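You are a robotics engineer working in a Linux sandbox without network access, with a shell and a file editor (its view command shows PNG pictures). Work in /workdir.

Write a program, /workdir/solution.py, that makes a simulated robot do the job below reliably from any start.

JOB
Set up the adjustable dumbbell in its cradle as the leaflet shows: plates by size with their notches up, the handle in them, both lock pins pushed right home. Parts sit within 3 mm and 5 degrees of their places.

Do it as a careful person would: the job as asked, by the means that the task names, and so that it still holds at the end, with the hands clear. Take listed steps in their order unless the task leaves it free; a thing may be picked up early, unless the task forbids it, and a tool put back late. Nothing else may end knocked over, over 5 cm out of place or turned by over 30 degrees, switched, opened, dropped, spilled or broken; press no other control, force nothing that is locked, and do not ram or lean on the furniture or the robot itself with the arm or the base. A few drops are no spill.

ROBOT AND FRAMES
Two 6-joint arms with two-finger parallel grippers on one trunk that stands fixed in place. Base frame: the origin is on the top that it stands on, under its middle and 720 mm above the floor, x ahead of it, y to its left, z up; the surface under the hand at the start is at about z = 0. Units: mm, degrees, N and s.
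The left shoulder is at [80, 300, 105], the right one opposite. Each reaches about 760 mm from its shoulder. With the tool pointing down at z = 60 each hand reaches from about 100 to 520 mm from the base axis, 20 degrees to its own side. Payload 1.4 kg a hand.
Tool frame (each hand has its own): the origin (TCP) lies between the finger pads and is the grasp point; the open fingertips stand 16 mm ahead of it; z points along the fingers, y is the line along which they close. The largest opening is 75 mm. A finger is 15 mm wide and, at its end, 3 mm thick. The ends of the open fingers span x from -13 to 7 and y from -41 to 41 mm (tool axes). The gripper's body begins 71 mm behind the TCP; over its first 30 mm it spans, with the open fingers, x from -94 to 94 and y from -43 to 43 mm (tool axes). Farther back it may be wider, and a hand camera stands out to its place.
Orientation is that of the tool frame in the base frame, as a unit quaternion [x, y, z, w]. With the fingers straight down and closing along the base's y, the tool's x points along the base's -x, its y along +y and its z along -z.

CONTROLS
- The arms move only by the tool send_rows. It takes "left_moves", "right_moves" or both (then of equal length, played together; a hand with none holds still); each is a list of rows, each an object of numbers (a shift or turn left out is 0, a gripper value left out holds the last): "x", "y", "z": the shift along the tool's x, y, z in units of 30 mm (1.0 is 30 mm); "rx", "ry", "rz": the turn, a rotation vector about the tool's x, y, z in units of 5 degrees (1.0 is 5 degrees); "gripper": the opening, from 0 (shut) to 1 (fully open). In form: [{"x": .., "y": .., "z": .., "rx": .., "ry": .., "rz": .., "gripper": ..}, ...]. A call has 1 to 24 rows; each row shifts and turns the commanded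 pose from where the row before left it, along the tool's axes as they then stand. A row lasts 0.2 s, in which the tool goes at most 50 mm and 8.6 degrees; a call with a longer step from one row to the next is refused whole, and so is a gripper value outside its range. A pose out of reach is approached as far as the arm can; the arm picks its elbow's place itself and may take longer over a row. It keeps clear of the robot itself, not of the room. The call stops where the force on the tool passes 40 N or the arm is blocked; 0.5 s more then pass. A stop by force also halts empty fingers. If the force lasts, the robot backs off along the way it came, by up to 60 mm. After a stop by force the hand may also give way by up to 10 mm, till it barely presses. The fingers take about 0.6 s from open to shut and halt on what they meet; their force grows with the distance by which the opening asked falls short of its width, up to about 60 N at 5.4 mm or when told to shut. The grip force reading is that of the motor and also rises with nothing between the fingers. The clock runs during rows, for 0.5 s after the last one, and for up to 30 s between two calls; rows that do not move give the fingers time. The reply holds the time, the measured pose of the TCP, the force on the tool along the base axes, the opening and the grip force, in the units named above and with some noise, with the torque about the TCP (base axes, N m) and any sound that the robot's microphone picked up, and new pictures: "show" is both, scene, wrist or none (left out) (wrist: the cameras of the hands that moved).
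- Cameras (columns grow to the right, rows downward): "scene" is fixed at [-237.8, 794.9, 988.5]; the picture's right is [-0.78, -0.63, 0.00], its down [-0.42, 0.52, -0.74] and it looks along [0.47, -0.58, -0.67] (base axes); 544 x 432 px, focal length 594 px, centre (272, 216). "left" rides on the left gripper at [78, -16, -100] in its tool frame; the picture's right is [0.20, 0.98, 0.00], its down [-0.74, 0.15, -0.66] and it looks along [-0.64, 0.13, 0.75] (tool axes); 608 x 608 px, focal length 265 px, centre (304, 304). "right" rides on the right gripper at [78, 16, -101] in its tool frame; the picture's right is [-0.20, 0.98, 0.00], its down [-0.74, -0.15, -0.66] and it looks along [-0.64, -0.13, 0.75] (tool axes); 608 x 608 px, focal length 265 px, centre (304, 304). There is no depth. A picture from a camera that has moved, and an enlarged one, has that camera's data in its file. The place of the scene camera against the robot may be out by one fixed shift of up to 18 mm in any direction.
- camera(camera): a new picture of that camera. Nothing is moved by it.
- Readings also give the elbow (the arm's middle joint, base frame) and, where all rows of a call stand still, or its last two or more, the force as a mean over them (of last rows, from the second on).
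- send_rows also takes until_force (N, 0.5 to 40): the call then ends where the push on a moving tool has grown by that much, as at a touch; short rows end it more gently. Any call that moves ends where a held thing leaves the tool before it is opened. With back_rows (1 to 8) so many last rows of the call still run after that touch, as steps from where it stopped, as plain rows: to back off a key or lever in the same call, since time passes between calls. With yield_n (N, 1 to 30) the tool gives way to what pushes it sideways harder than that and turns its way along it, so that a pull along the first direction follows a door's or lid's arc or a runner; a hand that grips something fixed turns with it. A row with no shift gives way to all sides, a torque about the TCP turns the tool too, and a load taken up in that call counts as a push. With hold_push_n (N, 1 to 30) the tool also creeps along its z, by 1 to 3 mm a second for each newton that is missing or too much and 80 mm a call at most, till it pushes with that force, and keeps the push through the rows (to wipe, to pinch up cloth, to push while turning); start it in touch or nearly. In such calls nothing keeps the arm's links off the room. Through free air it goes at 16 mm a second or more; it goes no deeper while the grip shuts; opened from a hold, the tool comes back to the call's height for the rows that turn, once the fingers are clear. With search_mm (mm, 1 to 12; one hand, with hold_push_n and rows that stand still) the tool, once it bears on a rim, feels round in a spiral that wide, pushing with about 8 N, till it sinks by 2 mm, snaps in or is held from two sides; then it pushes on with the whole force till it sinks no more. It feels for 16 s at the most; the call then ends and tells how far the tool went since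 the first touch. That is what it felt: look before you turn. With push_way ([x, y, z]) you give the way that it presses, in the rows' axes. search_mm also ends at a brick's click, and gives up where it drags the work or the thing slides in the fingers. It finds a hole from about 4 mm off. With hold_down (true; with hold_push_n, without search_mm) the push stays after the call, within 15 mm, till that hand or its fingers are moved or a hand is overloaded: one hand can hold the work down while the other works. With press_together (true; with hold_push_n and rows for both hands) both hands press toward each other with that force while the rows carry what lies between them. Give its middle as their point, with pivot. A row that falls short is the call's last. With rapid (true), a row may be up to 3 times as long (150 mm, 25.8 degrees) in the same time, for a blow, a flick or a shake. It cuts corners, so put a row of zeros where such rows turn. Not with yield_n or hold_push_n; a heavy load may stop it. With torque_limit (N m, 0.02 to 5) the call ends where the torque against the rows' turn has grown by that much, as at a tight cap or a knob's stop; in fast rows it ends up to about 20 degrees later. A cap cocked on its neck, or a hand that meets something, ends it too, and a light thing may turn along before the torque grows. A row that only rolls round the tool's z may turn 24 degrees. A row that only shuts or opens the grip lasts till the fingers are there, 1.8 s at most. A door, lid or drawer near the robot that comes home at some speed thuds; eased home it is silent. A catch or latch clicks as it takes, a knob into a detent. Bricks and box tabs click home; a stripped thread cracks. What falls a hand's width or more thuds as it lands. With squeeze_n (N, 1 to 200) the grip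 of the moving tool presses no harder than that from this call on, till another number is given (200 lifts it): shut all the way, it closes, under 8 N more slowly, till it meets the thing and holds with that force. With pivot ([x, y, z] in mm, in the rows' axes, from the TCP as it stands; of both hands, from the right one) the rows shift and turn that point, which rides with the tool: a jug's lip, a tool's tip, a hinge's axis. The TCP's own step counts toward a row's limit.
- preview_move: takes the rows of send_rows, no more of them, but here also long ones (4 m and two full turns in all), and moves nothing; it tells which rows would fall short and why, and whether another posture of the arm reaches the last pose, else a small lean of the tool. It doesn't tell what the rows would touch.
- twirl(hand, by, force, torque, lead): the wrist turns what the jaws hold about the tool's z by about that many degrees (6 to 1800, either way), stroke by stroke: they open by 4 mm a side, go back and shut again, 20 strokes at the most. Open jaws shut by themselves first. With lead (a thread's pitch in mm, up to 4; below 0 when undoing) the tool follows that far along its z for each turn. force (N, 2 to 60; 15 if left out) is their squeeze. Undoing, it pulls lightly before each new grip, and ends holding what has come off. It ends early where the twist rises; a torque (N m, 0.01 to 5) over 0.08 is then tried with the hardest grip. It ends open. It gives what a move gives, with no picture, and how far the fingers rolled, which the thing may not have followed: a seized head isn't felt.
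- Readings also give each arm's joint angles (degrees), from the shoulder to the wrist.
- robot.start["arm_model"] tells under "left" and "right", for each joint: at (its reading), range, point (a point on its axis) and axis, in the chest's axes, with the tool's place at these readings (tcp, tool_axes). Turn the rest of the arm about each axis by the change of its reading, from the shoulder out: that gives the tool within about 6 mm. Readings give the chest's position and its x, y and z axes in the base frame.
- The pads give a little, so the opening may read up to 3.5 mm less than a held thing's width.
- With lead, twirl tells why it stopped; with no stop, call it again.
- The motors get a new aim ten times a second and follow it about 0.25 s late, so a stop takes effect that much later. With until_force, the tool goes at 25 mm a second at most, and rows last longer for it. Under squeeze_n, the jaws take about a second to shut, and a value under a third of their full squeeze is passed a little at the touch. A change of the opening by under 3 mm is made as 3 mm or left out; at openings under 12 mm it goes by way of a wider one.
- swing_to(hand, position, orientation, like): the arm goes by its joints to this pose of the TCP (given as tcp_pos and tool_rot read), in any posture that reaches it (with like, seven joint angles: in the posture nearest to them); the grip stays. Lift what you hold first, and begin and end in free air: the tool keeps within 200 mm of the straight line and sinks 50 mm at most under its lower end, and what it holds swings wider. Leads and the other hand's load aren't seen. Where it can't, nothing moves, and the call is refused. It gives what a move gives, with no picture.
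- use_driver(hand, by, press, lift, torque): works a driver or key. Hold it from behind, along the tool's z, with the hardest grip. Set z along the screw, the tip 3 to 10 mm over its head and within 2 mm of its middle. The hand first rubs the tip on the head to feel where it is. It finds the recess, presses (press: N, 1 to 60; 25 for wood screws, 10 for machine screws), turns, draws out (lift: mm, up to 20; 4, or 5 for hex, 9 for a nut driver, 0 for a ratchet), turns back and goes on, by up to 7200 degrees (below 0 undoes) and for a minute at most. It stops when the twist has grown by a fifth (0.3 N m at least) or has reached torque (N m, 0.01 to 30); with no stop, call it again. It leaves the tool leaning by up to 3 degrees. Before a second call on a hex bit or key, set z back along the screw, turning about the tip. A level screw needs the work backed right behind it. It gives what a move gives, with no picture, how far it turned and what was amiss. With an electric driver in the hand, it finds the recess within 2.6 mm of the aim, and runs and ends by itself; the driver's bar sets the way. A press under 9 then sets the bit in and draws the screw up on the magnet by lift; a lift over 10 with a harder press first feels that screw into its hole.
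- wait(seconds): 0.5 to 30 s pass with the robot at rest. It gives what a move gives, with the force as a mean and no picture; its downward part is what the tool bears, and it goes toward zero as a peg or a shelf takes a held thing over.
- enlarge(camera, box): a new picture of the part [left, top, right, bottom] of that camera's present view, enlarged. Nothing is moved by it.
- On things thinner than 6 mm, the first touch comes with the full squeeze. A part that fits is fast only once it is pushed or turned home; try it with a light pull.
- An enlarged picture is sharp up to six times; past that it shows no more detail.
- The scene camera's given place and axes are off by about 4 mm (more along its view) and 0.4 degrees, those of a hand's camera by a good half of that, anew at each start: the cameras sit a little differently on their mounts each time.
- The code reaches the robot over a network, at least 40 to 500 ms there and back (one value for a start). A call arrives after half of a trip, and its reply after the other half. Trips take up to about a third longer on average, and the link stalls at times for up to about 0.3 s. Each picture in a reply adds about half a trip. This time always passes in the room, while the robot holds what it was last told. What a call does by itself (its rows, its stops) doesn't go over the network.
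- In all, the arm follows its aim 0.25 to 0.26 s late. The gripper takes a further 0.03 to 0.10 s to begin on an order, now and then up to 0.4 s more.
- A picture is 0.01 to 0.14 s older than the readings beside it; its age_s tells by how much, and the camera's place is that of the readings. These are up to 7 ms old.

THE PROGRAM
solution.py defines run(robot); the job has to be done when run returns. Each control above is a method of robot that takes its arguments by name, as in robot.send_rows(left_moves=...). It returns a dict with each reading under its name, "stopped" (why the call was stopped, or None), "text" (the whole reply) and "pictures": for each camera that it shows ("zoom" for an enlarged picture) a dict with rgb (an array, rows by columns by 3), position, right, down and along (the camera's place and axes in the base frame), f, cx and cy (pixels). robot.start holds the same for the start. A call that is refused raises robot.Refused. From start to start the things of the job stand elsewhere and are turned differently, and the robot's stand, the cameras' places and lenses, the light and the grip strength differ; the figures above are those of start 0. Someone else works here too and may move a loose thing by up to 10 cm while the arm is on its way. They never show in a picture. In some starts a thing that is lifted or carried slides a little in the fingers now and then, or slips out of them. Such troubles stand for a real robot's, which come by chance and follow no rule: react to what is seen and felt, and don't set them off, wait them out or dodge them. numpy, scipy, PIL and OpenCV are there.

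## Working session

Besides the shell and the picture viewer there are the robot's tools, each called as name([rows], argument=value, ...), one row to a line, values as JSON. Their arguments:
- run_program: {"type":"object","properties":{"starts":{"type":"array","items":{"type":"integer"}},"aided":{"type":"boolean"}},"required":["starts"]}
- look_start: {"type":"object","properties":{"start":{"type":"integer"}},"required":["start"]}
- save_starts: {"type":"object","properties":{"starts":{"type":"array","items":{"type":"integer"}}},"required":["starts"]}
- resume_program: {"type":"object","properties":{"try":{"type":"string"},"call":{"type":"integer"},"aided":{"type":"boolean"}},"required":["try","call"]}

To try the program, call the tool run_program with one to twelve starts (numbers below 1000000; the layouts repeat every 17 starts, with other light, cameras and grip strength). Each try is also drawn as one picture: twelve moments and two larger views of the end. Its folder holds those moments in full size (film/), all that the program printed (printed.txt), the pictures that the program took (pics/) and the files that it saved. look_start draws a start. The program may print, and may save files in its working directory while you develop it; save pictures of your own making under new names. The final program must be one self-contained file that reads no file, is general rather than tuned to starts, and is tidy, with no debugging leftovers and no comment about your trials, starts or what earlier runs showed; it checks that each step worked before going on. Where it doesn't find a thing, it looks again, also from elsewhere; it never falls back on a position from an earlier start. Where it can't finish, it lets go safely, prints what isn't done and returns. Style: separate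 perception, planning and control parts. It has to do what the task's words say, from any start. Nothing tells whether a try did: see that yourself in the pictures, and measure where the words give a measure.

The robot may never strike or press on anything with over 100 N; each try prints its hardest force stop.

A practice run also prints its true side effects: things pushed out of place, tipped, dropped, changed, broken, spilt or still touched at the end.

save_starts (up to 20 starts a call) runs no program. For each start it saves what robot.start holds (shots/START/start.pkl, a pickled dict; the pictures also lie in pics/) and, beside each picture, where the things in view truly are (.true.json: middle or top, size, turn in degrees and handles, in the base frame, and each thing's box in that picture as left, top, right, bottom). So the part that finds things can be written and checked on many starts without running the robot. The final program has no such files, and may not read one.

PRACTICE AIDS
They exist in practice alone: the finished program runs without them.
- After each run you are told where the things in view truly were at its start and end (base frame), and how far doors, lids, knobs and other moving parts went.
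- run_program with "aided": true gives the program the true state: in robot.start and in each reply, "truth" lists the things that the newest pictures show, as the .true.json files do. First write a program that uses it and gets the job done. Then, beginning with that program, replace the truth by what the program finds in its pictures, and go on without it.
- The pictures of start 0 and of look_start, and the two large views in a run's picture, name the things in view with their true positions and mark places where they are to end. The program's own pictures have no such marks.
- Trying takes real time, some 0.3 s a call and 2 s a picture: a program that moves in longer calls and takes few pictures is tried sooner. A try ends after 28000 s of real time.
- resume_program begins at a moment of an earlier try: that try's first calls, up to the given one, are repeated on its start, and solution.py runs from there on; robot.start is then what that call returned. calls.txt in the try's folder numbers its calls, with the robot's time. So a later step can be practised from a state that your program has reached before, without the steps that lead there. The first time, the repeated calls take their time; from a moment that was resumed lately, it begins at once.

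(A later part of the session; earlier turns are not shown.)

View /tmp/a.png

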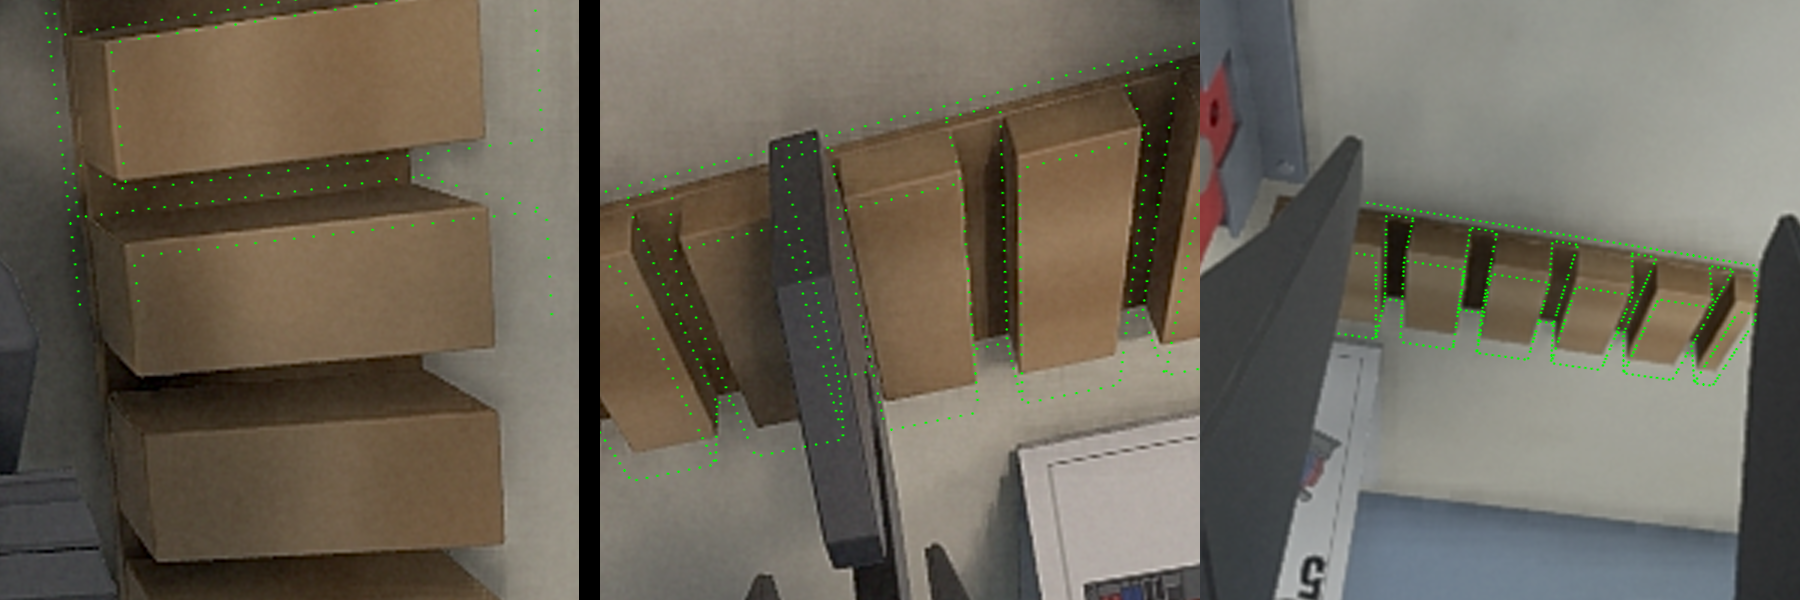

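```bash
cd /workdir/dev; wc -l src/*.py; cat build.sh mk.sh; cat src/a_base.py src/b_shapes.py
```

```text
   83 src/a_base.py
  181 src/b_shapes.py
  216 src/c_vision.py
  143 src/d_finding.py
  266 src/e_control.py
  451 src/f_planning.py
 1340 total
#!/bin/bash
cd /workdir/dev
python3 - "$@" <<'P'
import sys,glob
fs=sorted(glob.glob('src/*.py'))
skip=[a[1:] for a in sys.argv[1:] if a.startswith('-')]
fs=[f for f in fs if not any(s in f for s in skip)]+[a for a in sys.argv[1:] if not a.startswith('-')]
s='\n\n\n'.join(open(f).read().strip('\n') for f in fs)+'\n'
compile(s,'solution.py','exec');open('../solution.py','w').write(s)
P
#!/bin/bash
# mk.sh [resume tuple] [stop lambda]
cd /workdir/dev; echo "RESUME=${1:-None}; STOP_AT=${2:-None}" > cfg.py; ./build.sh dbg.py cfg.py trace.py
"""Sets up the adjustable dumbbell in its cradle: plates by size, the handle, both lock pins.

The file has four parts: the shapes of the things, perception (fitting those shapes to the
hand cameras' pictures), control (arms with soft, rubbing joints) and planning (the job's steps).
Lengths are in mm, angles in degrees, and a pose is a 4x4 matrix.
"""
from collections import namedtuple
from functools import cached_property

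import cv2
import numpy as np
from scipy.spatial import ConvexHull
from scipy.spatial.transform import Rotation

RAD = np.pi / 180


def pose(p=(0, 0, 0), R=None):
    T = np.eye(4)
    T[:3, 3] = p
    if R is not None:
        T[:3, :3] = R
    return T


def turn(x=0.0, y=0.0, z=0.0):
    """The pose that only turns, by a rotation vector."""
    return pose(R=Rotation.from_rotvec([x, y, z], degrees=True).as_matrix())


def shift(x=0.0, y=0.0, z=0.0):
    return pose((x, y, z))


def inv(T):
    return pose(-T[:3, :3].T @ T[:3, 3], T[:3, :3].T)


def apply(T, points):
    """The points as moved by the pose T, or by each of a stack of poses."""
    moved = np.asarray(points, float) @ T[..., :3, :3].swapaxes(-1, -2)
    return moved + (T[:3, 3] if T.ndim == 2 else T[:, None, :3, 3])


def from_twist(x):
    """The pose for six numbers, a shift and a rotation vector; or a pose for each row of six."""
    x = np.asarray(x, float)
    T = np.zeros(x.shape[:-1] + (4, 4))
    T[..., :3, :3] = Rotation.from_rotvec(x[..., 3:] * RAD).as_matrix()
    T[..., :3, 3], T[..., 3, 3] = x[..., :3], 1
    return T


def to_twist(T):
    return np.r_[T[:3, 3], Rotation.from_matrix(T[:3, :3]).as_rotvec(degrees=True)]


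def adjoint(T):
    """Carries a small twist from the frame T to the frame that T is given in."""
    R = T[:3, :3]
    return np.block([[R, np.cross(T[:3, 3], R.T).T * RAD], [np.zeros((3, 3)), R]])


def spread(*sigmas):
    """A twist's covariance from six standard deviations, or from one for shifts and one for turns."""
    return np.diag(np.repeat(sigmas, 6 // len(sigmas)).astype(float) ** 2)


def carried(T, cov):
    return adjoint(T) @ cov @ adjoint(T).T


def heading(T):
    """The turn about the vertical that brings the base's y axis to the y axis of T."""
    return np.degrees(np.arctan2(-T[0, 1], T[1, 1]))


def levelled(T):
    return shift(*T[:3, 3]) @ turn(z=heading(T))


def wrapped(angle, period=360):
    return (angle + period / 2) % period - period / 2
# ---------------------------------------------------------------------------------------------
# Shapes. Each thing is a set of prisms along its own y axis, with z up.
# ---------------------------------------------------------------------------------------------

COLOURS = dict(table=(165, 165, 150), grey=(90, 95, 105), red=(140, 35, 40), blue=(30, 50, 125),
               black=(42, 42, 42), steel=(105, 115, 120), orange=(170, 65, 20),
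               yellow=(170, 145, 15), wood=(105, 75, 45))
PLATE_RADIUS = dict(red=40.0, blue=46.0, black=52.0)      # in the leaflet's order
PLATE_THICKNESS = 10.0
NOTCH_HALF = 12.0
AXIS_HEIGHT = 62.0
DIVIDER_TOP = 45.4
FIRST_DIVIDER, SLOT_PITCH = 76.9, 13.8
SLOTS = dict(red=(5, 4), blue=(3, 2), black=(1, 0))       # counted from the middle outward
COLLAR_RADIUS = 40.0
HOLE_DROP, HOLE_RADIUS = 26.0, 4.8
PIN_LENGTH, KNOB_LENGTH, KNOB_RADIUS = 96.0, 22.0, 11.9
FINGERTIP = 16.0
FINGER_SECTIONS = [(16, -7, 3), (0, -16, 7), (-20, -30, 16), (-40, -55, 24), (-58, -85, 28)]   # z, far x, thickness


class Shape:
    """Convex pieces, each given as (corners, colour)."""

    def __init__(self, pieces):
        self.pieces = pieces
        planes, starts, ends = [], [], []
        for corners, _ in pieces:
            faces = ConvexHull(corners).equations
            faces = faces[[k for k, face in enumerate(faces) if not np.isclose(faces[:k], face).all(1).any()]]
            lies_on = (np.abs(corners @ faces[:, :3].T + faces[:, 3]) < 1e-4).astype(int)
            a, b = np.nonzero(np.triu(lies_on @ lies_on.T >= 2, 1))
            planes.append(faces)
            starts.append(corners[a])
            ends.append(corners[b])
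        counts = [len(faces) for faces in planes]
        self.normals, self.offsets = np.vstack(planes)[:, :3], -np.vstack(planes)[:, 3]
        self.first, self.piece_of = np.cumsum(counts) - counts, np.repeat(np.arange(len(counts)), counts)
        self.starts, self.ends = np.vstack(starts), np.vstack(ends)
        self.tones = np.log([COLOURS[colour] for _, colour in pieces])
        corners = np.vstack([corners for corners, _ in pieces])
        self.middle = (corners.min(0) + corners.max(0)) / 2
        self.radius = np.linalg.norm(corners - self.middle, axis=1).max()

    def joined(self, other, T):
        """This shape with another one fixed to it at pose T."""
        return Shape(self.pieces + [(apply(T, corners), colour) for corners, colour in other.pieces])

    def edge_points(self, spacing):
        """Points along all edges, and the edges' directions there."""
        span = self.ends - self.starts
        length = np.linalg.norm(span, axis=1)
        count = np.maximum(1, (length / spacing).astype(int))
        edge = np.repeat(np.arange(len(count)), count)
        part = (np.arange(len(edge)) - np.repeat(np.cumsum(count) - count, count) + 0.5) / count[edge]
        return self.starts[edge] + span[edge] * part[:, None], (span / length[:, None])[edge]

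    @cached_property
    def inner_points(self):
        """Points spread through the pieces, and their colours."""
        rng = np.random.default_rng(0)
        areas = np.cumsum([ConvexHull(corners).area for corners, _ in self.pieces])
        chosen = [self.pieces[k] for k in np.searchsorted(areas, np.linspace(0.01, 0.99, 60) * areas[-1])]
        points = [rng.dirichlet(np.full(len(corners), 1.5 / len(corners))) @ corners for corners, _ in chosen]
        return np.array(points), np.array([colour for _, colour in chosen])

    def trace(self, T, rays):
        """Depth, normal and tone where rays from the origin first meet the shape at pose T."""
        normals = self.normals @ T[:3, :3].T
        slope = (rays @ normals.T).astype(np.float32)
        slope[np.abs(slope) < 1e-9] = 1e-9
        t = (self.offsets + normals @ T[:3, 3]).astype(np.float32) / slope
        entering = np.where(slope < 0, t, -np.inf)
        near = np.maximum.reduceat(entering, self.first, 1)
        far = np.minimum.reduceat(np.where(slope > 0, t, np.inf), self.first, 1)
        near = np.where((near < far) & (near > 0), near, np.inf)
        piece = near.argmin(1)
        face = np.where(self.piece_of == piece[:, None], entering, -np.inf).argmax(1)
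        return near.min(1), normals[face], self.tones[piece]


def prisms_shape(prisms):
    """A shape of prisms along y, each given as (corners in x and z, y from, y to, colour)."""
    return Shape([(np.array([(x, y, z) for x, z in corners for y in (y0, y1)], float), colour)
                  for corners, y0, y1, colour in prisms])


def rectangle(x0, x1, z0, z1):
    return [(x0, z0), (x1, z0), (x1, z1), (x0, z1)]


def polygon(radius, sides):
    """A regular polygon that stands on a flat; the radius is that of its flats."""
    a = (np.arange(sides) + 0.5) * 2 * np.pi / sides
    return np.c_[np.sin(a), np.cos(a)] * radius / np.cos(np.pi / sides)


def cradle_shape():
    """The origin is on the bench, under the cradle's middle."""
    half, base = 55.5, 7.2
    prisms = [(rectangle(-59.1, 59.1, 0, base), -177.4, 177.4, 'grey')]
    seats = [(COLLAR_RADIUS, 52, 76.9), (52, 76.9, 104.5), (46, 104.5, 132.1), (40, 132.1, 161.1)]
    for end in (-1, 1):
        for radius, y0, y1 in seats:
            floor, flat = AXIS_HEIGHT - radius, 0.425 * radius
            prisms.append((rectangle(-half, half, base, floor), end * y0, end * y1, 'grey'))
            for side in (-1, 1):
                cheek = [(flat, floor), (half, floor), (half, floor + 18), (flat + 18, floor + 18)]
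                prisms.append((np.array(cheek) * [side, 1], end * y0, end * y1, 'grey'))
        for k in range(7):
            y = end * (FIRST_DIVIDER + k * SLOT_PITCH)
            for side in (-1, 1):
                wall = rectangle(side * 17.15, side * half, base, DIVIDER_TOP)
                prisms.append((wall, y - 1.4, y + 1.4, 'grey'))
    return prisms_shape(prisms)


def plate_shape(colour):
    """An octagon with its notch up; the origin is its middle."""
    r, n, h = PLATE_RADIUS[colour], NOTCH_HALF, PLATE_THICKNESS / 2
    a = r * np.tan(np.pi / 8)
    prong = np.array([(n, -r), (a, -r), (r, -a), (r, a), (a, r), (n + 2, r), (n, r - 3)])
    throat = np.array([(0, -r), (n, -r), (n, -3), (8.5, -8.5), (0, -n)])
    parts = [(part * [side, 1], -h, h, colour) for side in (-1, 1)
             for part in (prong, throat[[0, 1, 3, 4]], throat[[1, 2, 3]])]
    return prisms_shape(parts + [(polygon(HOLE_RADIUS, 8) - [0, HOLE_DROP], -h - 0.05, h + 0.05, 'black')])


def handle_shape():
    """The origin is the middle of the grip."""
    prisms = [(polygon(14, 20), -55, 55, 'orange')]
    for end in (-1, 1):
        prisms += [(polygon(COLLAR_RADIUS, 8), end * 55, end * 75, 'black'),
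                   (polygon(10, 20), end * 75, end * 162, 'steel')]
    return prisms_shape(prisms)


def lathed(rings, sides):
    """The corners of a round piece along y, from rings given as (y, radius)."""
    return np.array([(x, y, z) for y, radius in rings for x, z in polygon(radius, sides)])


def pin_shape():
    """The origin is where the shaft leaves the knob; the shaft points along -y."""
    knob = [(0, KNOB_RADIUS - 1), (1, KNOB_RADIUS), (KNOB_LENGTH - 1, KNOB_RADIUS), (KNOB_LENGTH, KNOB_RADIUS - 1)]
    shaft = [(-PIN_LENGTH, 1.6), (5 - PIN_LENGTH, 4), (0, 4)]
    return Shape([(lathed(knob, 20), 'yellow'), (lathed(shaft, 12), 'steel')])


def finger_shape(side):
    """In the tool's frame, with the jaws shut."""
    sections = [[(x, side * y, z) for x in (far, 7) for y in (0, thick)] for z, far, thick in FINGER_SECTIONS]
    return Shape([(np.array(a + b, float), 'black') for a, b in zip(sections, sections[1:])])


FINGERS = {side: finger_shape(side) for side in (-1, 1)}

CRADLE_BLOCKS = prisms_shape([(rectangle(-59.1, 59.1, 0, 7.2), -177.4, 177.4, 'grey'),
                              (rectangle(-55.5, 55.5, 0, 44), -161, -52, 'grey'),
                              (rectangle(-55.5, 55.5, 0, 44), 52, 161, 'grey')])


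class Kind:
    """A kind of thing. Height is that of its origin at rest; after a turn by period it looks the same."""

    def __init__(self, name, shape, colour, height, period, grip_width=0.0, weight=0.0, blocks=None):
        self.name, self.shape, self.colour, self.height, self.period = name, shape, colour, height, period
        self.grip_width, self.weight = grip_width, weight
        self.blocks = blocks or shape       # a plainer shape with the same outline


def plate_kind(colour, radius):
    shape = plate_shape(colour)
    return Kind(f'{colour} plate', shape, colour, radius + 5, 180, PLATE_THICKNESS, 2.6 * (radius / 40) ** 2,
                Shape(shape.pieces[:-1]))


CRADLE = Kind('cradle', cradle_shape(), 'grey', 0.0, 180, blocks=CRADLE_BLOCKS)
HANDLE = Kind('handle', handle_shape(), 'orange', COLLAR_RADIUS, 180, 28.0, 6.5)
PIN = Kind('lock pin', pin_shape(), 'yellow', 12.0, 360, 2 * KNOB_RADIUS)
PLATES = {colour: plate_kind(colour, radius) for colour, radius in PLATE_RADIUS.items()}
```

```bash
cd /workdir/dev; cat src/c_vision.py
```

```text
# ---------------------------------------------------------------------------------------------
# Perception: fitting shapes to the edges in a picture.
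# ---------------------------------------------------------------------------------------------

Edges = namedtuple('Edges', 'points directions contrast')    # in the shape's own frame
Fit = namedtuple('Fit', 'pose cov support count')             # pose in the camera's frame


class View:
    """One picture with its camera's data."""

    def __init__(self, picture):
        self.rgb = np.ascontiguousarray(picture['rgb'])
        self.f = float(picture['f'])
        self.centre = np.array([picture['cx'], picture['cy']], float) - 0.5
        axes = np.c_[picture['right'], picture['down'], picture['along']]
        self.reported = pose(picture['position'], Rotation.from_matrix(axes).as_matrix())
        self.size = np.array(self.rgb.shape[1::-1])
        self.pose, self.doubt = self.reported, np.zeros((6, 6))     # the camera's place, once it is better known
        self.fingers, self.shares = [], None
        self.free = np.ones(self.rgb.shape[:2], bool)
        self.tone = np.log(cv2.GaussianBlur(self.rgb.astype(np.float32), (0, 0), 0.7) + 12)

    def pixels(self, points):
        return points[..., :2] / np.maximum(points[..., 2:], 1e-3) * self.f + self.centre

    def rays(self, pixels):
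        return np.c_[(pixels - self.centre) / self.f, np.ones(len(pixels))]

    def across(self, points, directions):
        """Unit vectors in the picture at right angles to the edges."""
        along = self.pixels(points + 0.1 * directions) - self.pixels(points)
        along /= np.linalg.norm(along, axis=-1, keepdims=True) + 1e-12
        return along[..., ::-1] * [-1, 1]

    def sees(self, points):
        px = self.pixels(points)
        inside = (points[:, 2] > 20) & (px > 4).all(1) & (px < self.size - 5).all(1)
        inside[inside] = self.free[px[inside, 1].astype(int), px[inside, 0].astype(int)]
        return inside

    def cover(self, *point_sets, margin=1):
        """The part of the picture that the hulls of these sets of points cover."""
        mask = np.zeros(self.free.shape, np.uint8)
        for points in point_sets:
            hull = cv2.convexHull(np.int32(np.clip(self.pixels(points), -5000, 5000)))
            cv2.fillConvexPoly(mask, hull, 1)
            cv2.polylines(mask, [hull], True, 1, 2 * margin)
        return mask > 0

    def outline(self, bodies, margin, colours=COLOURS):
        """The part of the picture that these bodies cover with their pieces of these colours."""
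        pieces = [apply(T, corners) for shape, T in bodies for corners, colour in shape.pieces if colour in colours]
        return self.cover(*[corners for corners in pieces if corners[:, 2].min() > 10], margin=margin)

    def add_hand(self, tool, opening):
        """Notes the fingers and rules out their body; tool is the tool's pose in the camera's frame."""
        self.fingers = [(shape, tool @ shift(y=side * opening / 2)) for side, shape in FINGERS.items()]
        body = [(x, y, z) for x in (-94, 0) for y in (-80, 80) for z in (-55, -120)]
        self.free &= ~self.cover(apply(tool, body), margin=5)

    def dull(self, points):
        """Within this hull, darkens all that stands out from a plain ground, so that glints make no edges."""
        ground = np.log(cv2.medianBlur(self.rgb, 61).astype(np.float32) + 12)
        strange = np.clip(np.linalg.norm(self.tone - ground, axis=2) / 0.15 - 0.4, 0, 1) * self.cover(points)
        self.tone += strange[..., None] * (ground - 0.5 - self.tone)


def seen_from(view, bodies):
    return [(shape, inv(view.pose) @ T) for shape, T in bodies]


def read_at(image, pixels):
    px = pixels.astype(np.float32)
    return cv2.remap(image, px[..., 0], px[..., 1], cv2.INTER_LINEAR, borderMode=cv2.BORDER_REPLICATE)


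def trace_bodies(bodies, rays):
    depth, normal = np.full(len(rays), np.inf), np.zeros((len(rays), 3))
    tone = np.tile(np.log(COLOURS['table']), (len(rays), 1))
    ways = rays / np.linalg.norm(rays, axis=1)[:, None]
    for shape, T in bodies:
        passing = np.flatnonzero(np.linalg.norm(np.cross(ways, apply(T, shape.middle)), axis=1) < shape.radius)
        if len(passing):
            d, n, t = shape.trace(T, rays[passing])
            nearer = d < depth[passing]
            hit = passing[nearer]
            depth[hit], normal[hit], tone[hit] = d[nearer], n[nearer], t[nearer]
    return depth, normal, tone


def visible_edges(view, shape, T, others, spacing):
    """The edge points that should show, each with the step in tone expected across it."""
    points, directions = shape.edge_points(spacing)
    bodies = [(shape, T), *others, *view.fingers]
    P = apply(T, points)
    stretch = np.linalg.norm(np.cross(P, directions @ T[:3, :3].T), axis=1) / np.linalg.norm(P, axis=1)
    keep = np.flatnonzero(view.sees(P) & (np.arange(len(P)) * 0.618 % 1 < 1.2 * stretch))     # evenly in the picture
    P = apply(T, points[keep])
    front = trace_bodies(bodies, P / P[:, 2:])[0] > P[:, 2] - 0.3
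    keep, P = keep[front], P[front]
    across = view.across(P, directions[keep] @ T[:3, :3].T)
    up = -view.reported[:3, :3].T @ [0, 0, -1]
    tones, clear = [], np.ones(len(P), bool)
    for side in (-1, 1):
        rays = view.rays(view.pixels(P) + side * across * 0.25 * view.f / P[:, 2:])
        depth, normal, tone = trace_bodies(bodies, rays)
        behind = np.minimum(depth - P[:, 2], 15)
        adjoining = np.abs(((rays * (P[:, 2] + behind)[:, None] - P) * normal).sum(1)) < 0.05
        behind[adjoining & np.isfinite(depth)] = 0
        light = np.where(np.isfinite(depth), 0.35 * (normal @ up) - 0.015 * np.maximum(behind - 2, 0), 0.35)
        tones.append(tone + light[:, None])
        clear &= behind > -3
    contrast = tones[1] - tones[0]
    clear &= np.linalg.norm(contrast, axis=1) > 0.25
    return Edges(points[keep[clear]], directions[keep[clear]], contrast[clear])


def nearest_edges(view, edges, T, reach):
    """For each edge point: the offset to the picture's edge, its weight and its rate with T's twist."""
    P = apply(T, edges.points)
    across = view.across(P, edges.directions @ T[:3, :3].T)
    steps = np.arange(-reach - 1.5, reach + 1.6, 0.5)
    line = view.pixels(P)[:, None] + steps[:, None] * across[:, None]
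    along = (across[:, ::-1] * [1, -1])[:, None]
    profile = sum(read_at(view.tone, line + k * along) for k in (-1.5, 0, 1.5)) / 3
    way = edges.contrast / np.linalg.norm(edges.contrast, axis=1)[:, None]
    profile = np.einsum('nkc,nc->nk', profile, way)
    slope, steps = profile[:, 2:] - profile[:, :-2], steps[1:-1]
    inner = slope[:, 1:-1]
    peaks = (inner >= slope[:, :-2]) & (inner > slope[:, 2:]) & (inner > 0)
    merit = np.where(peaks, inner * np.exp(-(steps[1:-1] / reach) ** 2), 0)
    row, best = np.arange(len(P)), merit.argmax(1) + 1
    a, b, c = slope[row, best - 1], slope[row, best], slope[row, best + 1]
    offset = steps[best] + 0.25 * np.clip((a - c) / np.minimum(a - 2 * b + c, -1e-6), -1, 1)
    weight = np.where(merit.max(1) > 0, np.clip((b - 0.02) / 0.08, 0, 1), 0)
    pull = np.c_[across, -(across * P[:, :2]).sum(1) / P[:, 2]] * view.f / P[:, 2:] @ T[:3, :3]
    return offset, weight, np.c_[pull, np.cross(edges.points, pull) * RAD]


EDGE_NOISE = 2.0     # px; far above a single point's scatter, as neighbours err together


def refine(view, shape, T, prior, cov, others, reaches, spacing=3.0):
    """Pulls the pose T onto the picture's edges, held by the prior pose and its covariance."""
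    hold = np.linalg.inv(cov)
    for k, reach in enumerate(reaches):
        if k % 2 == 0:
            edges = visible_edges(view, shape, T, others, spacing)
        if len(edges.points) < 12:
            return Fit(T, cov, 0.0, 0)
        offset, weight, rate = nearest_edges(view, edges, T, reach)
        away, step = to_twist(inv(prior) @ T), np.zeros(6)
        for _ in range(6):
            w = weight / (1 + ((offset - rate @ step) / (0.4 * reach)) ** 2) ** 2 / EDGE_NOISE ** 2
            information = rate.T @ (rate * w[:, None]) + hold
            step = np.linalg.solve(information, rate.T @ (w * offset) - hold @ away)
        T = T @ from_twist(step)
    support = np.mean(weight * np.exp(-((offset - rate @ step) / 1.2) ** 2))
    return Fit(T, np.linalg.inv(information), float(support), len(offset))


def search(view, edges, T, cov, rng, keep):
    """Poses drawn round T, bred on ever sharper pictures; returns the best few that differ."""
    root = np.linalg.cholesky(cov)
    P = apply(T, edges.points)
    across = view.across(P, edges.directions @ T[:3, :3].T)
    strength = np.linalg.norm(edges.contrast, axis=1)
    rate = nearest_edges(view, edges, T, 1)[2] @ root
    reach = np.sqrt((rate ** 2).sum(1).mean())
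    stiffness = rate.T @ rate / len(rate)
    draws = rng.standard_normal((6000, 6)) * 1.2
    for blur in [b for b in (16, 11, 8, 5.5, 4, 2.8) if b < reach / 2] + [2, 1.4]:
        odds = strength ** (3 if blur > 3 else 1)
        use = rng.choice(len(P), 140, p=odds / odds.sum())
        twists = draws @ root.T
        turned = Rotation.from_rotvec(twists[:, 3:], degrees=True).as_matrix()
        moved = edges.points[use] @ turned.transpose(0, 2, 1) + twists[:, None, :3]
        px = view.pixels(apply(T, moved))
        image = cv2.GaussianBlur(view.tone, (0, 0), 0.6 * blur)
        step = read_at(image, px + 0.8 * blur * across[use]) - read_at(image, px - 0.8 * blur * across[use])
        along = np.einsum('pnc,nc->pn', step, edges.contrast[use] / strength[use, None])
        astray = np.sqrt(np.maximum((step ** 2).sum(2) - along ** 2, 0))
        inside = ((px > 0) & (px < view.size)).all(2)
        agreement = np.tanh(2 * (along - 0.7 * astray) / strength[use]) * inside
        merit = agreement.mean(1) - 0.004 * (draws ** 2).sum(1)
        best = draws[np.argsort(-merit)[:60]]
        jitter = np.linalg.cholesky(np.linalg.inv(stiffness / (0.7 * blur) ** 2 + 4 * np.eye(6)))
        draws = np.vstack([best, best[rng.integers(60, size=2400)] + rng.standard_normal((2400, 6)) @ jitter.T])
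    chosen = []
    for draw in best:
        if all((draw - other) @ stiffness @ (draw - other) > 9 for other in chosen):
            chosen.append(draw)
    return [T @ from_twist(root @ draw) for draw in chosen[:keep]]


def locate(view, shape, prior, cov, others=(), enough=0.6, tries=2):
    """Where a shape lies in the camera's frame, given a prior pose and the covariance of its twist."""
    best = refine(view, shape, prior, prior, cov, others, (5, 4, 3, 2, 2))
    rng = np.random.default_rng(0)
    for _ in range(tries):
        if best.support >= enough:
            break
        edges = visible_edges(view, shape, prior, others, 3.0)
        if len(edges.points) < 12:
            break
        for start in search(view, edges, prior, cov, rng, 3):
            fit = refine(view, shape, start, prior, cov, others, (5, 4, 3, 3, 2, 2))
            best = max(best, fit, key=lambda f: f.support)
    return best


def sight(view, shape, guess, cov, others=(), enough=0.5):
    """Like locate, but all poses are given in the frame that the view's pose is given in."""
    fit = locate(view, shape, inv(view.pose) @ guess, cov, seen_from(view, others), enough)
    return fit._replace(pose=view.pose @ fit.pose)
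```

```bash
cd /workdir/dev; cat src/d_finding.py
```

```text
# ---------------------------------------------------------------------------------------------
# Perception: finding things anywhere on the bench by their colours and outlines.
# ---------------------------------------------------------------------------------------------

# How each colour shows against the bench, in log tones: lightness and its spread, tint (r, g, b) and its spread.
LOOKS = dict(table=(-0.1, 0.3, (-0.01, 0, 0.01), 0.04), wood=(-1.0, 0.5, (0.16, -0.01, -0.15), 0.07),
             grey=(-0.85, 0.4, (-0.095, -0.03, 0.125), 0.045), black=(-1.35, 0.35, (-0.06, -0.03, 0.09), 0.05),
             steel=(-0.3, 0.35, (-0.1, -0.02, 0.12), 0.04), red=(-1.1, 0.45, (0.5, -0.3, -0.2), 0.14),
             blue=(-1.1, 0.45, (-0.44, -0.12, 0.56), 0.12), orange=(-0.75, 0.3, (0.7, -0.05, -0.65), 0.12),
             yellow=(-0.6, 0.3, (0.47, 0.33, -0.8), 0.16))
NEUTRALS = ('grey', 'black', 'steel')


def ground_tone(view):
    """The tone of the bench, taken from the lighter part of what lies below the camera."""
    pixels = np.indices(view.free.shape)[::-1, ::4, ::4].reshape(2, -1).T
    rays = view.rays(pixels)
    downward = rays @ view.reported[2, :3] < -0.45 * np.linalg.norm(rays, axis=1)
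    tones = view.tone[::4, ::4].reshape(-1, 3)[downward & view.free[::4, ::4].ravel()]
    light = tones.mean(1)
    return np.median(tones[(light >= np.percentile(light, 60)) & (light <= np.percentile(light, 90))], axis=0)


def colour_shares(view):
    """For each colour, a map of how likely each pixel is to show it."""
    tone = view.tone - ground_tone(view)
    light = tone.mean(2)
    tint = tone - light[..., None]
    odds = {colour: np.exp(-((light - mean) / sigma) ** 2 / 2 - ((tint - hue) ** 2).sum(2) / blur ** 2 / 2) / blur
            for colour, (mean, sigma, hue, blur) in LOOKS.items()}
    total = sum(odds.values()) + 0.1
    shares = {colour: share / total for colour, share in odds.items()}
    neutral = sum(shares[colour] for colour in NEUTRALS)
    return dict(shares, grey=neutral, steel=neutral, black=shares['black'] + 0.8 * shares['grey'])


class Evidence:
    """Maps of what speaks for (1) or against (-1) each colour of a kind; 0 where something known is in the way."""

    def __init__(self, view, kind, known):
        view.shares = shares = view.shares or colour_shares(view)
        self.view, self.kind, self.maps = view, kind, {}
        clear = view.free & ~view.outline(view.fingers, 6)
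        for colour in {colour for _, colour in kind.blocks.pieces}:
            taken = view.outline(seen_from(view, known), 1, NEUTRALS if colour in NEUTRALS else [colour])
            against = 0.4 * (1 - shares[colour]) + 0.6 * shares['table']
            self.maps[colour] = np.float32((shares[colour] * ~taken - against) * clear)

    def sampled(self, poses):
        """A quick measure for many poses: the mean evidence at points within the thing."""
        points, colours = self.kind.blocks.inner_points
        points = apply(inv(self.view.pose) @ poses, points)
        px = self.view.pixels(points)
        inside = ((px > 0) & (px < self.view.size - 1)).all(2) & (points[..., 2] > 20)
        values = np.zeros(inside.shape, np.float32)
        for colour, evidence in self.maps.items():
            values[:, colours == colour] = read_at(evidence, px[:, colours == colour])
        return (values * inside).mean(1)

    def summed(self, poses):
        """For each pose, the sum of the evidence within the thing's outline, and that outline's area."""
        poses, sums, areas = inv(self.view.pose) @ poses, np.zeros(len(poses)), np.zeros(len(poses))
        for colour, evidence in self.maps.items():
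            pieces = [np.int32(np.clip(self.view.pixels(apply(poses, corners)), -3000, 3000) + 0.5)
                      for corners, shade in self.kind.blocks.pieces if shade == colour]
            corners = np.concatenate(pieces, axis=1)
            low, high = np.maximum(corners.min(1), 0), np.minimum(corners.max(1) + 1, self.view.size)
            for k in np.flatnonzero((high > low).all(1)):
                patch = evidence[low[k, 1]:high[k, 1], low[k, 0]:high[k, 0]]
                mask = np.zeros(patch.shape, np.uint8)
                for piece in pieces:
                    cv2.fillConvexPoly(mask, cv2.convexHull(piece[k] - low[k]), 1)
                area = cv2.countNonZero(mask)
                sums[k] += cv2.mean(patch, mask)[0] * area
                areas[k] += area
        return sums, areas

    def mean(self, T):
        total, area = self.summed(T[None])
        return total[0] / max(area[0], 1)


def breed(merit_of, poses, sigmas, rounds=8, brood=160):
    """Improves on the poses by ever smaller random shifts and turns (along the bench's axes); returns the best."""
    rng, merit = np.random.default_rng(0), merit_of(poses)
    for k in range(rounds):
        best = np.argsort(-merit)[:max(3, 16 - 2 * k)]
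        parents = poses[rng.choice(best, brood)]
        steps = rng.standard_normal((brood, 6)) * sigmas * 0.78 ** k * (rng.random((brood, 6)) < 0.7)
        children = from_twist(steps * [0, 0, 0, 1, 1, 1]) @ parents
        children[:, :3, 3] = parents[:, :3, 3] + steps[:, :3]
        poses, merit = np.concatenate([poses[best], children]), np.r_[merit[best], merit_of(children)]
    return poses[merit.argmax()]


def likely_poses(evidence, places, count):
    """The best few resting poses of a kind, starting from the given places on the bench."""
    view, kind = evidence.view, evidence.kind
    places = np.c_[places, np.full(len(places), kind.height)]
    places = places[view.sees(apply(inv(view.pose), places))]
    px = view.pixels(apply(inv(view.pose), places)).astype(int)
    nearby = cv2.blur(np.maximum(evidence.maps[kind.colour], 0), (31, 31))
    places = places[nearby[px[:, 1], px[:, 0]] > 0.06][:30000]
    if not len(places):
        return []
    poses = np.array([from_twist(np.c_[places, np.tile([0, 0, yaw], (len(places), 1))])
                      for yaw in np.arange(-kind.period / 2, kind.period / 2, 7.5)])
    fitting = np.array([evidence.sampled(turned) for turned in poses])
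    poses, fitting = poses[fitting > 0.1], fitting[fitting > 0.1]
    found = []
    while len(found) < count and len(poses):
        near = np.linalg.norm(poses[:, :2, 3] - poses[fitting.argmax(), :2, 3], axis=1) < kind.shape.radius * 0.7
        starts = poses[near][np.argsort(-fitting[near])[:300]]
        found.append(breed(lambda tried: evidence.summed(tried)[0], starts, [7, 7, 0, 0, 0, 7]))
        poses, fitting = poses[~near], fitting[~near]
    return sorted(found, key=lambda T: -evidence.summed(T[None])[0][0])


def confirm(evidence, guess, known):
    """The thing's pose if its edges and its colours bear the guess out, else None."""
    if evidence.mean(guess) < 0.12:
        return None
    view = evidence.view
    cov = carried(inv(guess), view.doubt) + spread(3, 3, 2.5, 1, 1, 3)
    fit = sight(view, evidence.kind.shape, guess, cov, known, enough=0.4)
    return fit.pose if fit.support > 0.33 and fit.count > 25 and evidence.mean(fit.pose) > 0.15 else None


def find_near(view, kind, guess, sigmas, known):
    """The pose of a thing that should lie about at the guess, or None."""
    evidence = Evidence(view, kind, known)
    return confirm(evidence, breed(lambda tried: evidence.summed(tried)[0], guess[None], sigmas, 6, 100), known)


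def find_all(view, kind, places, known):
    """Poses of things of a kind that rest on the bench in view, other than the known bodies."""
    known, found = list(known), []
    for guess in likely_poses(Evidence(view, kind, known), places, 5):
        place = confirm(Evidence(view, kind, known), guess, known)
        if place is not None:
            found.append(place)
            known.append((kind.shape, place))
    return found
```

```bash
cd /workdir/dev; cat src/e_control.py
```

```text
# ---------------------------------------------------------------------------------------------
# Control. Poses are given in the cradle's frame; each arm learns from its pictures of the
# cradle where it stands in that frame and by how much its joint readings are off.
# ---------------------------------------------------------------------------------------------

LEFT, RIGHT = 1, -1                                              # also the signs of the cradle's two ends
SIDE_NAMES = {LEFT: 'left', RIGHT: 'right'}
JOINTS = [0, 1, 3, 4, 5, 6]                                      # the readings that belong to a joint
FRICTION = np.array([0.3, 0.65, 0.62, 0.45, 0.52, 0.45])        # a moving joint's lag, degrees
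STIFFNESS = np.array([80, 80, 80, 10, 10, 10]) * 1000 * RAD      # N mm for each degree
FULL_OPENING = 75.0
ROWS_PER_CALL = 24
LEAST_CRADLE_POINTS = 200                                        # a mere sliver of the cradle misleads

OFFSETS, MOUNT, STAND, PLAY = slice(0, 6), slice(6, 12), slice(12, 18), slice(18, 24)
CALIBRATION_SIGMA = np.r_[2, 2, 2, 5, 3, 3, 1.5, 1.5, 1.5, 0.2, 0.2, 0.2, 30, 30, 2, 0.2, 0.2, 10, [0.15] * 6]


class Chain:
    """An arm's joints, as the robot describes them."""

    def __init__(self, model, chest):
        self.at = np.array(model['at'])[JOINTS]
        self.limits = np.array(model['range'])[JOINTS]
        self.points = apply(chest, np.array(model['point'])[JOINTS])
        axes = np.array(model['axis'])[JOINTS] @ chest[:3, :3].T
        self.axes = axes / np.linalg.norm(axes, axis=1)[:, None]
        self.home = chest @ pose(model['tcp'], Rotation.from_matrix(np.transpose(model['tool_axes'])).as_matrix())

    def forward(self, q):
        """The tool's pose, and its shift and turn for each degree of each joint."""
        turns = Rotation.from_rotvec(self.axes * (q - self.at)[:, None], degrees=True).as_matrix()
        T, points, axes = np.eye(4), [], []
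        for point, axis, R in zip(self.points, self.axes, turns):
            points.append(apply(T, point))
            axes.append(T[:3, :3] @ axis)
            T = T @ pose(point - R @ point, R)
        T = T @ self.home
        return T, np.c_[np.cross(axes, T[:3, 3] - points) * RAD, axes].T

    def inverse(self, goal, q, limits=None):
        """Joint angles for a pose; at a limit the tool's position counts for more than its turn."""
        low, high = (-np.inf, np.inf) if limits is None else limits.T
        weight = np.repeat([1, 0.4], 3)
        for _ in range(30):
            T, rates = self.forward(q)
            miss = weight * np.r_[goal[:3, 3] - T[:3, 3], to_twist(goal @ inv(T))[3:]]
            rates = weight[:, None] * rates
            wish = np.linalg.lstsq(rates, miss, rcond=1e-5)[0]
            step = np.clip(q + wish, low, high) - q
            free = np.abs(step - wish) < 1e-9
            step[free] = np.linalg.lstsq(rates[:, free], miss - rates[:, ~free] @ step[~free], rcond=1e-5)[0]
            q = np.clip(q + step / max(1, np.abs(step).max() / 20), low, high)
            if np.abs(step).max() < 1e-3:
                break
        return q


class Calibration:
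    """A Kalman filter over joint offsets, the camera's mount, the arm's stand and the joints' play."""

    def __init__(self, chain, mount):
        self.chain, self.nominal_mount = chain, mount
        self.restart(np.eye(4))

    def restart(self, cradle):
        """Begins anew from a rough pose of the cradle in the base frame."""
        self.cradle, self.state, self.cov = cradle, np.zeros(24), np.diag(CALIBRATION_SIGMA ** 2)

    @property
    def base(self):
        """The pose of the robot's base."""
        return inv(self.cradle @ from_twist(self.state[STAND]))

    @property
    def mount(self):
        return self.nominal_mount @ from_twist(self.state[MOUNT])

    def tool(self, q, state=None):
        x = self.state if state is None else state
        return inv(self.cradle @ from_twist(x[STAND])) @ self.chain.forward(q + x[OFFSETS] + x[PLAY])[0]

    def joints(self, tool, near):
        error = self.state[OFFSETS] + self.state[PLAY]
        limits = self.chain.limits + [4, -4] + error[:, None]
        return self.chain.inverse(self.cradle @ from_twist(self.state[STAND]) @ tool, near + error, limits) - error

    def camera(self, q, state=None):
        x = self.state if state is None else state
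        return self.tool(q, x) @ self.nominal_mount @ from_twist(x[MOUNT])

    def rates(self, q, state):
        """The twist that the cradle seems to make in the picture for each number of the state."""
        here = self.camera(q, state)
        return np.array([to_twist(here @ inv(self.camera(q, state + d))) for d in np.eye(24) * 0.01]).T / 0.01

    def loosen(self, drift=0.03):
        """Forgets the play, which changes with each move, and lets the offsets drift."""
        self.cov[PLAY, :] = self.cov[:, PLAY] = 0
        self.cov[PLAY, PLAY] = np.diag(CALIBRATION_SIGMA[PLAY] ** 2)
        self.cov[OFFSETS, OFFSETS] += np.eye(6) * drift ** 2

    def doubt(self, q):
        rates = self.rates(q, self.state)
        return rates @ self.cov @ rates.T

    def learn(self, q, fit):
        prior = self.state.copy()
        prior[PLAY] = 0
        x = prior
        for _ in range(3):
            rates = self.rates(q, x)
            gain = self.cov @ rates.T @ np.linalg.inv(rates @ self.cov @ rates.T + fit.cov)
            x = prior + gain @ (to_twist(self.camera(q, x) @ fit.pose) + rates @ (x - prior))
        self.state, self.cov = x, self.cov - gain @ rates @ self.cov

    def learn_pad_plane(self, seen):
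        """A plate's middle, seen here from the camera, lies midway between the pads: that shows the mount."""
        def off_plane(x):
            return apply(self.nominal_mount @ from_twist(x[MOUNT]), seen)[1]
        miss = off_plane(self.state)
        rates = np.array([off_plane(self.state + d) - miss for d in np.eye(24) * 0.01]) / 0.01
        self.cov[MOUNT, MOUNT] += np.diag([0.1, 0.1, 0.1, 0, 0, 0]) ** 2
        gain = self.cov @ rates / (rates @ self.cov @ rates + 0.6 ** 2 + (miss / 2) ** 2)
        self.state, self.cov = self.state - gain * miss, self.cov - np.outer(gain, rates @ self.cov)


def between(a, b, part):
    turned = to_twist(inv(a) @ b)[3:] * part
    return pose(a[:3, 3] + (b[:3, 3] - a[:3, 3]) * part, (a @ turn(*turned))[:3, :3])


def sample_path(stops, pace):
    """One pose for each row along straight lines through the stops, easing in and out."""
    steps = [to_twist(inv(a) @ b) for a, b in zip(stops, stops[1:])]
    marks = np.cumsum([0] + [max(np.linalg.norm(s[:3]), 5 * np.linalg.norm(s[3:]), 1e-3) for s in steps])
    count = int(np.ceil(marks[-1] / pace)) + 3
    speed = np.minimum(1, np.minimum((np.arange(count) + 1) / 2, (count - np.arange(count)) ** 2 / 12))
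    places = np.interp(np.cumsum(speed) / speed.sum() * marks[-1], marks, np.arange(len(stops)))
    legs = np.minimum(places.astype(int), len(steps) - 1)
    return [between(stops[k], stops[k + 1], place - k) for k, place in zip(legs, places)]


class Arm:
    """Moves one hand. Its joints lag by their friction and sag under a load, so it aims past its goal."""

    def __init__(self, robot, sign):
        start, side = robot.start, SIDE_NAMES[sign]
        self.robot, self.sign, self.side = robot, sign, side
        self.chain = Chain(start['arm_model'][side], pose(start['chest position'], np.transpose(start['chest axes'])))
        self.read(start)
        self.wide = View(start['pictures'][side])
        self.calibration = Calibration(self.chain, inv(self.chain.forward(self.q)[0]) @ self.wide.reported)
        self.aim, self.bias = self.q.copy(), np.zeros(6)
        self.bear()

    def read(self, reply):
        get = lambda name: reply[f'{self.side}_{name}']
        tcp = pose(get('tcp_pos'), Rotation.from_quat(get('tool_rot')).as_matrix())
        self.q = self.chain.inverse(tcp, np.array(get('joint angles'))[JOINTS])
        self.width, self.force = get('width'), np.array(get('contact_force'))
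        beyond = f'{self.side} hand out of reach' in reply['text']
        self.stopped = reply['stopped'] or ('out of reach' if beyond else None)

    @property
    def tool(self):
        return self.calibration.tool(self.q)

    def bear(self, point=(0, 0, 0), force=(0, 0, 0)):
        """Notes the force that is to act on the hand from now on, at a point in the tool's frame."""
        self.load = np.array(point, float), self.calibration.cradle[:3, :3] @ force

    def sag(self, q):
        """How far the joints yield to the load."""
        (T, rates), (point, force) = self.chain.forward(q), self.load
        return np.r_[force / RAD, np.cross(T[:3, :3] @ point, force)] @ rates / STIFFNESS

    def send(self, rows, **options):
        self.read(self.robot.send_rows(**{f'{self.side}_moves': rows}, **options))

    def move(self, *stops, pace=25.0, opening=None, free=True, **options):
        """Goes through the stops; returns False if the robot stopped it. A free move touches nothing."""
        begin, q = self.q, self.q
        lean = np.clip((self.aim - self.bias + self.sag(q) - q) / FRICTION, -1, 1)
        aims = []
        for tool in sample_path([self.tool, *stops], pace):
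            ahead = self.calibration.joints(tool, q)
            lean = np.clip(lean + (ahead - q) / 0.02, -1, 1)
            q = ahead
            aims.append(np.clip(q + self.bias - self.sag(q) + FRICTION * lean, *(self.chain.limits + [1, -1]).T))
        if not self.follow(aims, opening, **options):
            return False
        if free:
            slack = self.aim + self.sag(self.q) - self.q
            sliding = (np.abs(self.q - begin) > 0.15) & (np.abs(lean) == 1)
            self.bias += np.where(sliding, 0.6 * (slack - FRICTION * lean - self.bias), 0)
            self.bias = np.clip(self.bias, slack - 1.2 * FRICTION, slack + 1.2 * FRICTION)
        return True

    def follow(self, aims, opening=None, **options):
        rows, T = [], self.chain.forward(self.aim)[0]
        for aim in aims:
            goal = self.chain.forward(aim)[0]
            whole = to_twist(inv(T) @ goal)
            pieces = int(max(np.linalg.norm(whole[:3]) / 48, np.linalg.norm(whole[3:]) / 8.2)) + 1
            for piece in range(pieces, 0, -1):
                ahead = between(T, goal, 1 / piece)
                twist = to_twist(inv(T) @ ahead) / np.repeat([30, 5], 3)
                rows.append(dict(zip(('x', 'y', 'z', 'rx', 'ry', 'rz'), twist.tolist())))
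                T = ahead
        if opening is not None:
            rows[0]['gripper'] = opening / FULL_OPENING
        for k in range(0, len(rows), ROWS_PER_CALL):
            self.send(rows[k:k + ROWS_PER_CALL], **options)
            if self.stopped:
                self.aim, self.bias = self.q - self.sag(self.q), np.zeros(6)
                return False
        self.aim = aims[-1]
        return True

    def relax(self):
        """Takes back the push that the arm has built up against whatever it touches."""
        rest = self.q + self.bias - self.sag(self.q)
        self.follow([(self.aim + rest) / 2, rest, rest])

    def grip(self, opening, squeeze=200):
        self.send([{'gripper': opening / FULL_OPENING}], squeeze_n=squeeze)

    def look(self, points=None):
        """A new picture, with the hand's own fingers noted in it; enlarged round the points if any are given."""
        if points is None:
            view = self.wide = View(self.robot.camera(camera=self.side)['pictures'][self.side])
        else:
            size = self.wide.size
            px = np.clip(self.wide.pixels(apply(inv(self.calibration.camera(self.q)), points)), 0, size)
            half = int(np.clip(np.ptp(px, axis=0).max() / 2 + 10, 55, size.min() / 2))
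            middle = np.clip((px.min(0) + px.max(0)) / 2, half, size - half).astype(int)
            box = np.r_[middle - half, middle + half].tolist()
            view = View(self.robot.enlarge(camera=self.side, box=box)['pictures']['zoom'])
        self.q = self.chain.inverse(view.reported @ inv(self.calibration.nominal_mount), self.q)
        self.calibration.loosen()
        self.place_view(view)
        return view

    def place_view(self, view):
        view.pose, view.doubt = self.calibration.camera(self.q), self.calibration.doubt(self.q)
        view.add_hand(inv(self.calibration.mount), self.width)

    def orient(self, view, cradle, others=(), least=0.3):
        """Corrects the calibration and the view's pose by the cradle; returns whether it showed."""
        others = seen_from(view, others)
        if len(visible_edges(view, cradle, inv(view.pose), others, 3.0).points) < LEAST_CRADLE_POINTS:
            return False
        for _ in range(2):
            fit = locate(view, cradle, inv(view.pose), 2 * view.doubt, others, max(least, 0.42))
            if fit.support >= least:
                self.calibration.learn(self.q, fit)
                self.place_view(view)
                return True
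            self.calibration.loosen(0.4)
            self.place_view(view)
        return False

    @property
    def fingers(self):
        return [(shape, self.tool @ shift(y=side * self.width / 2)) for side, shape in FINGERS.items()]
```

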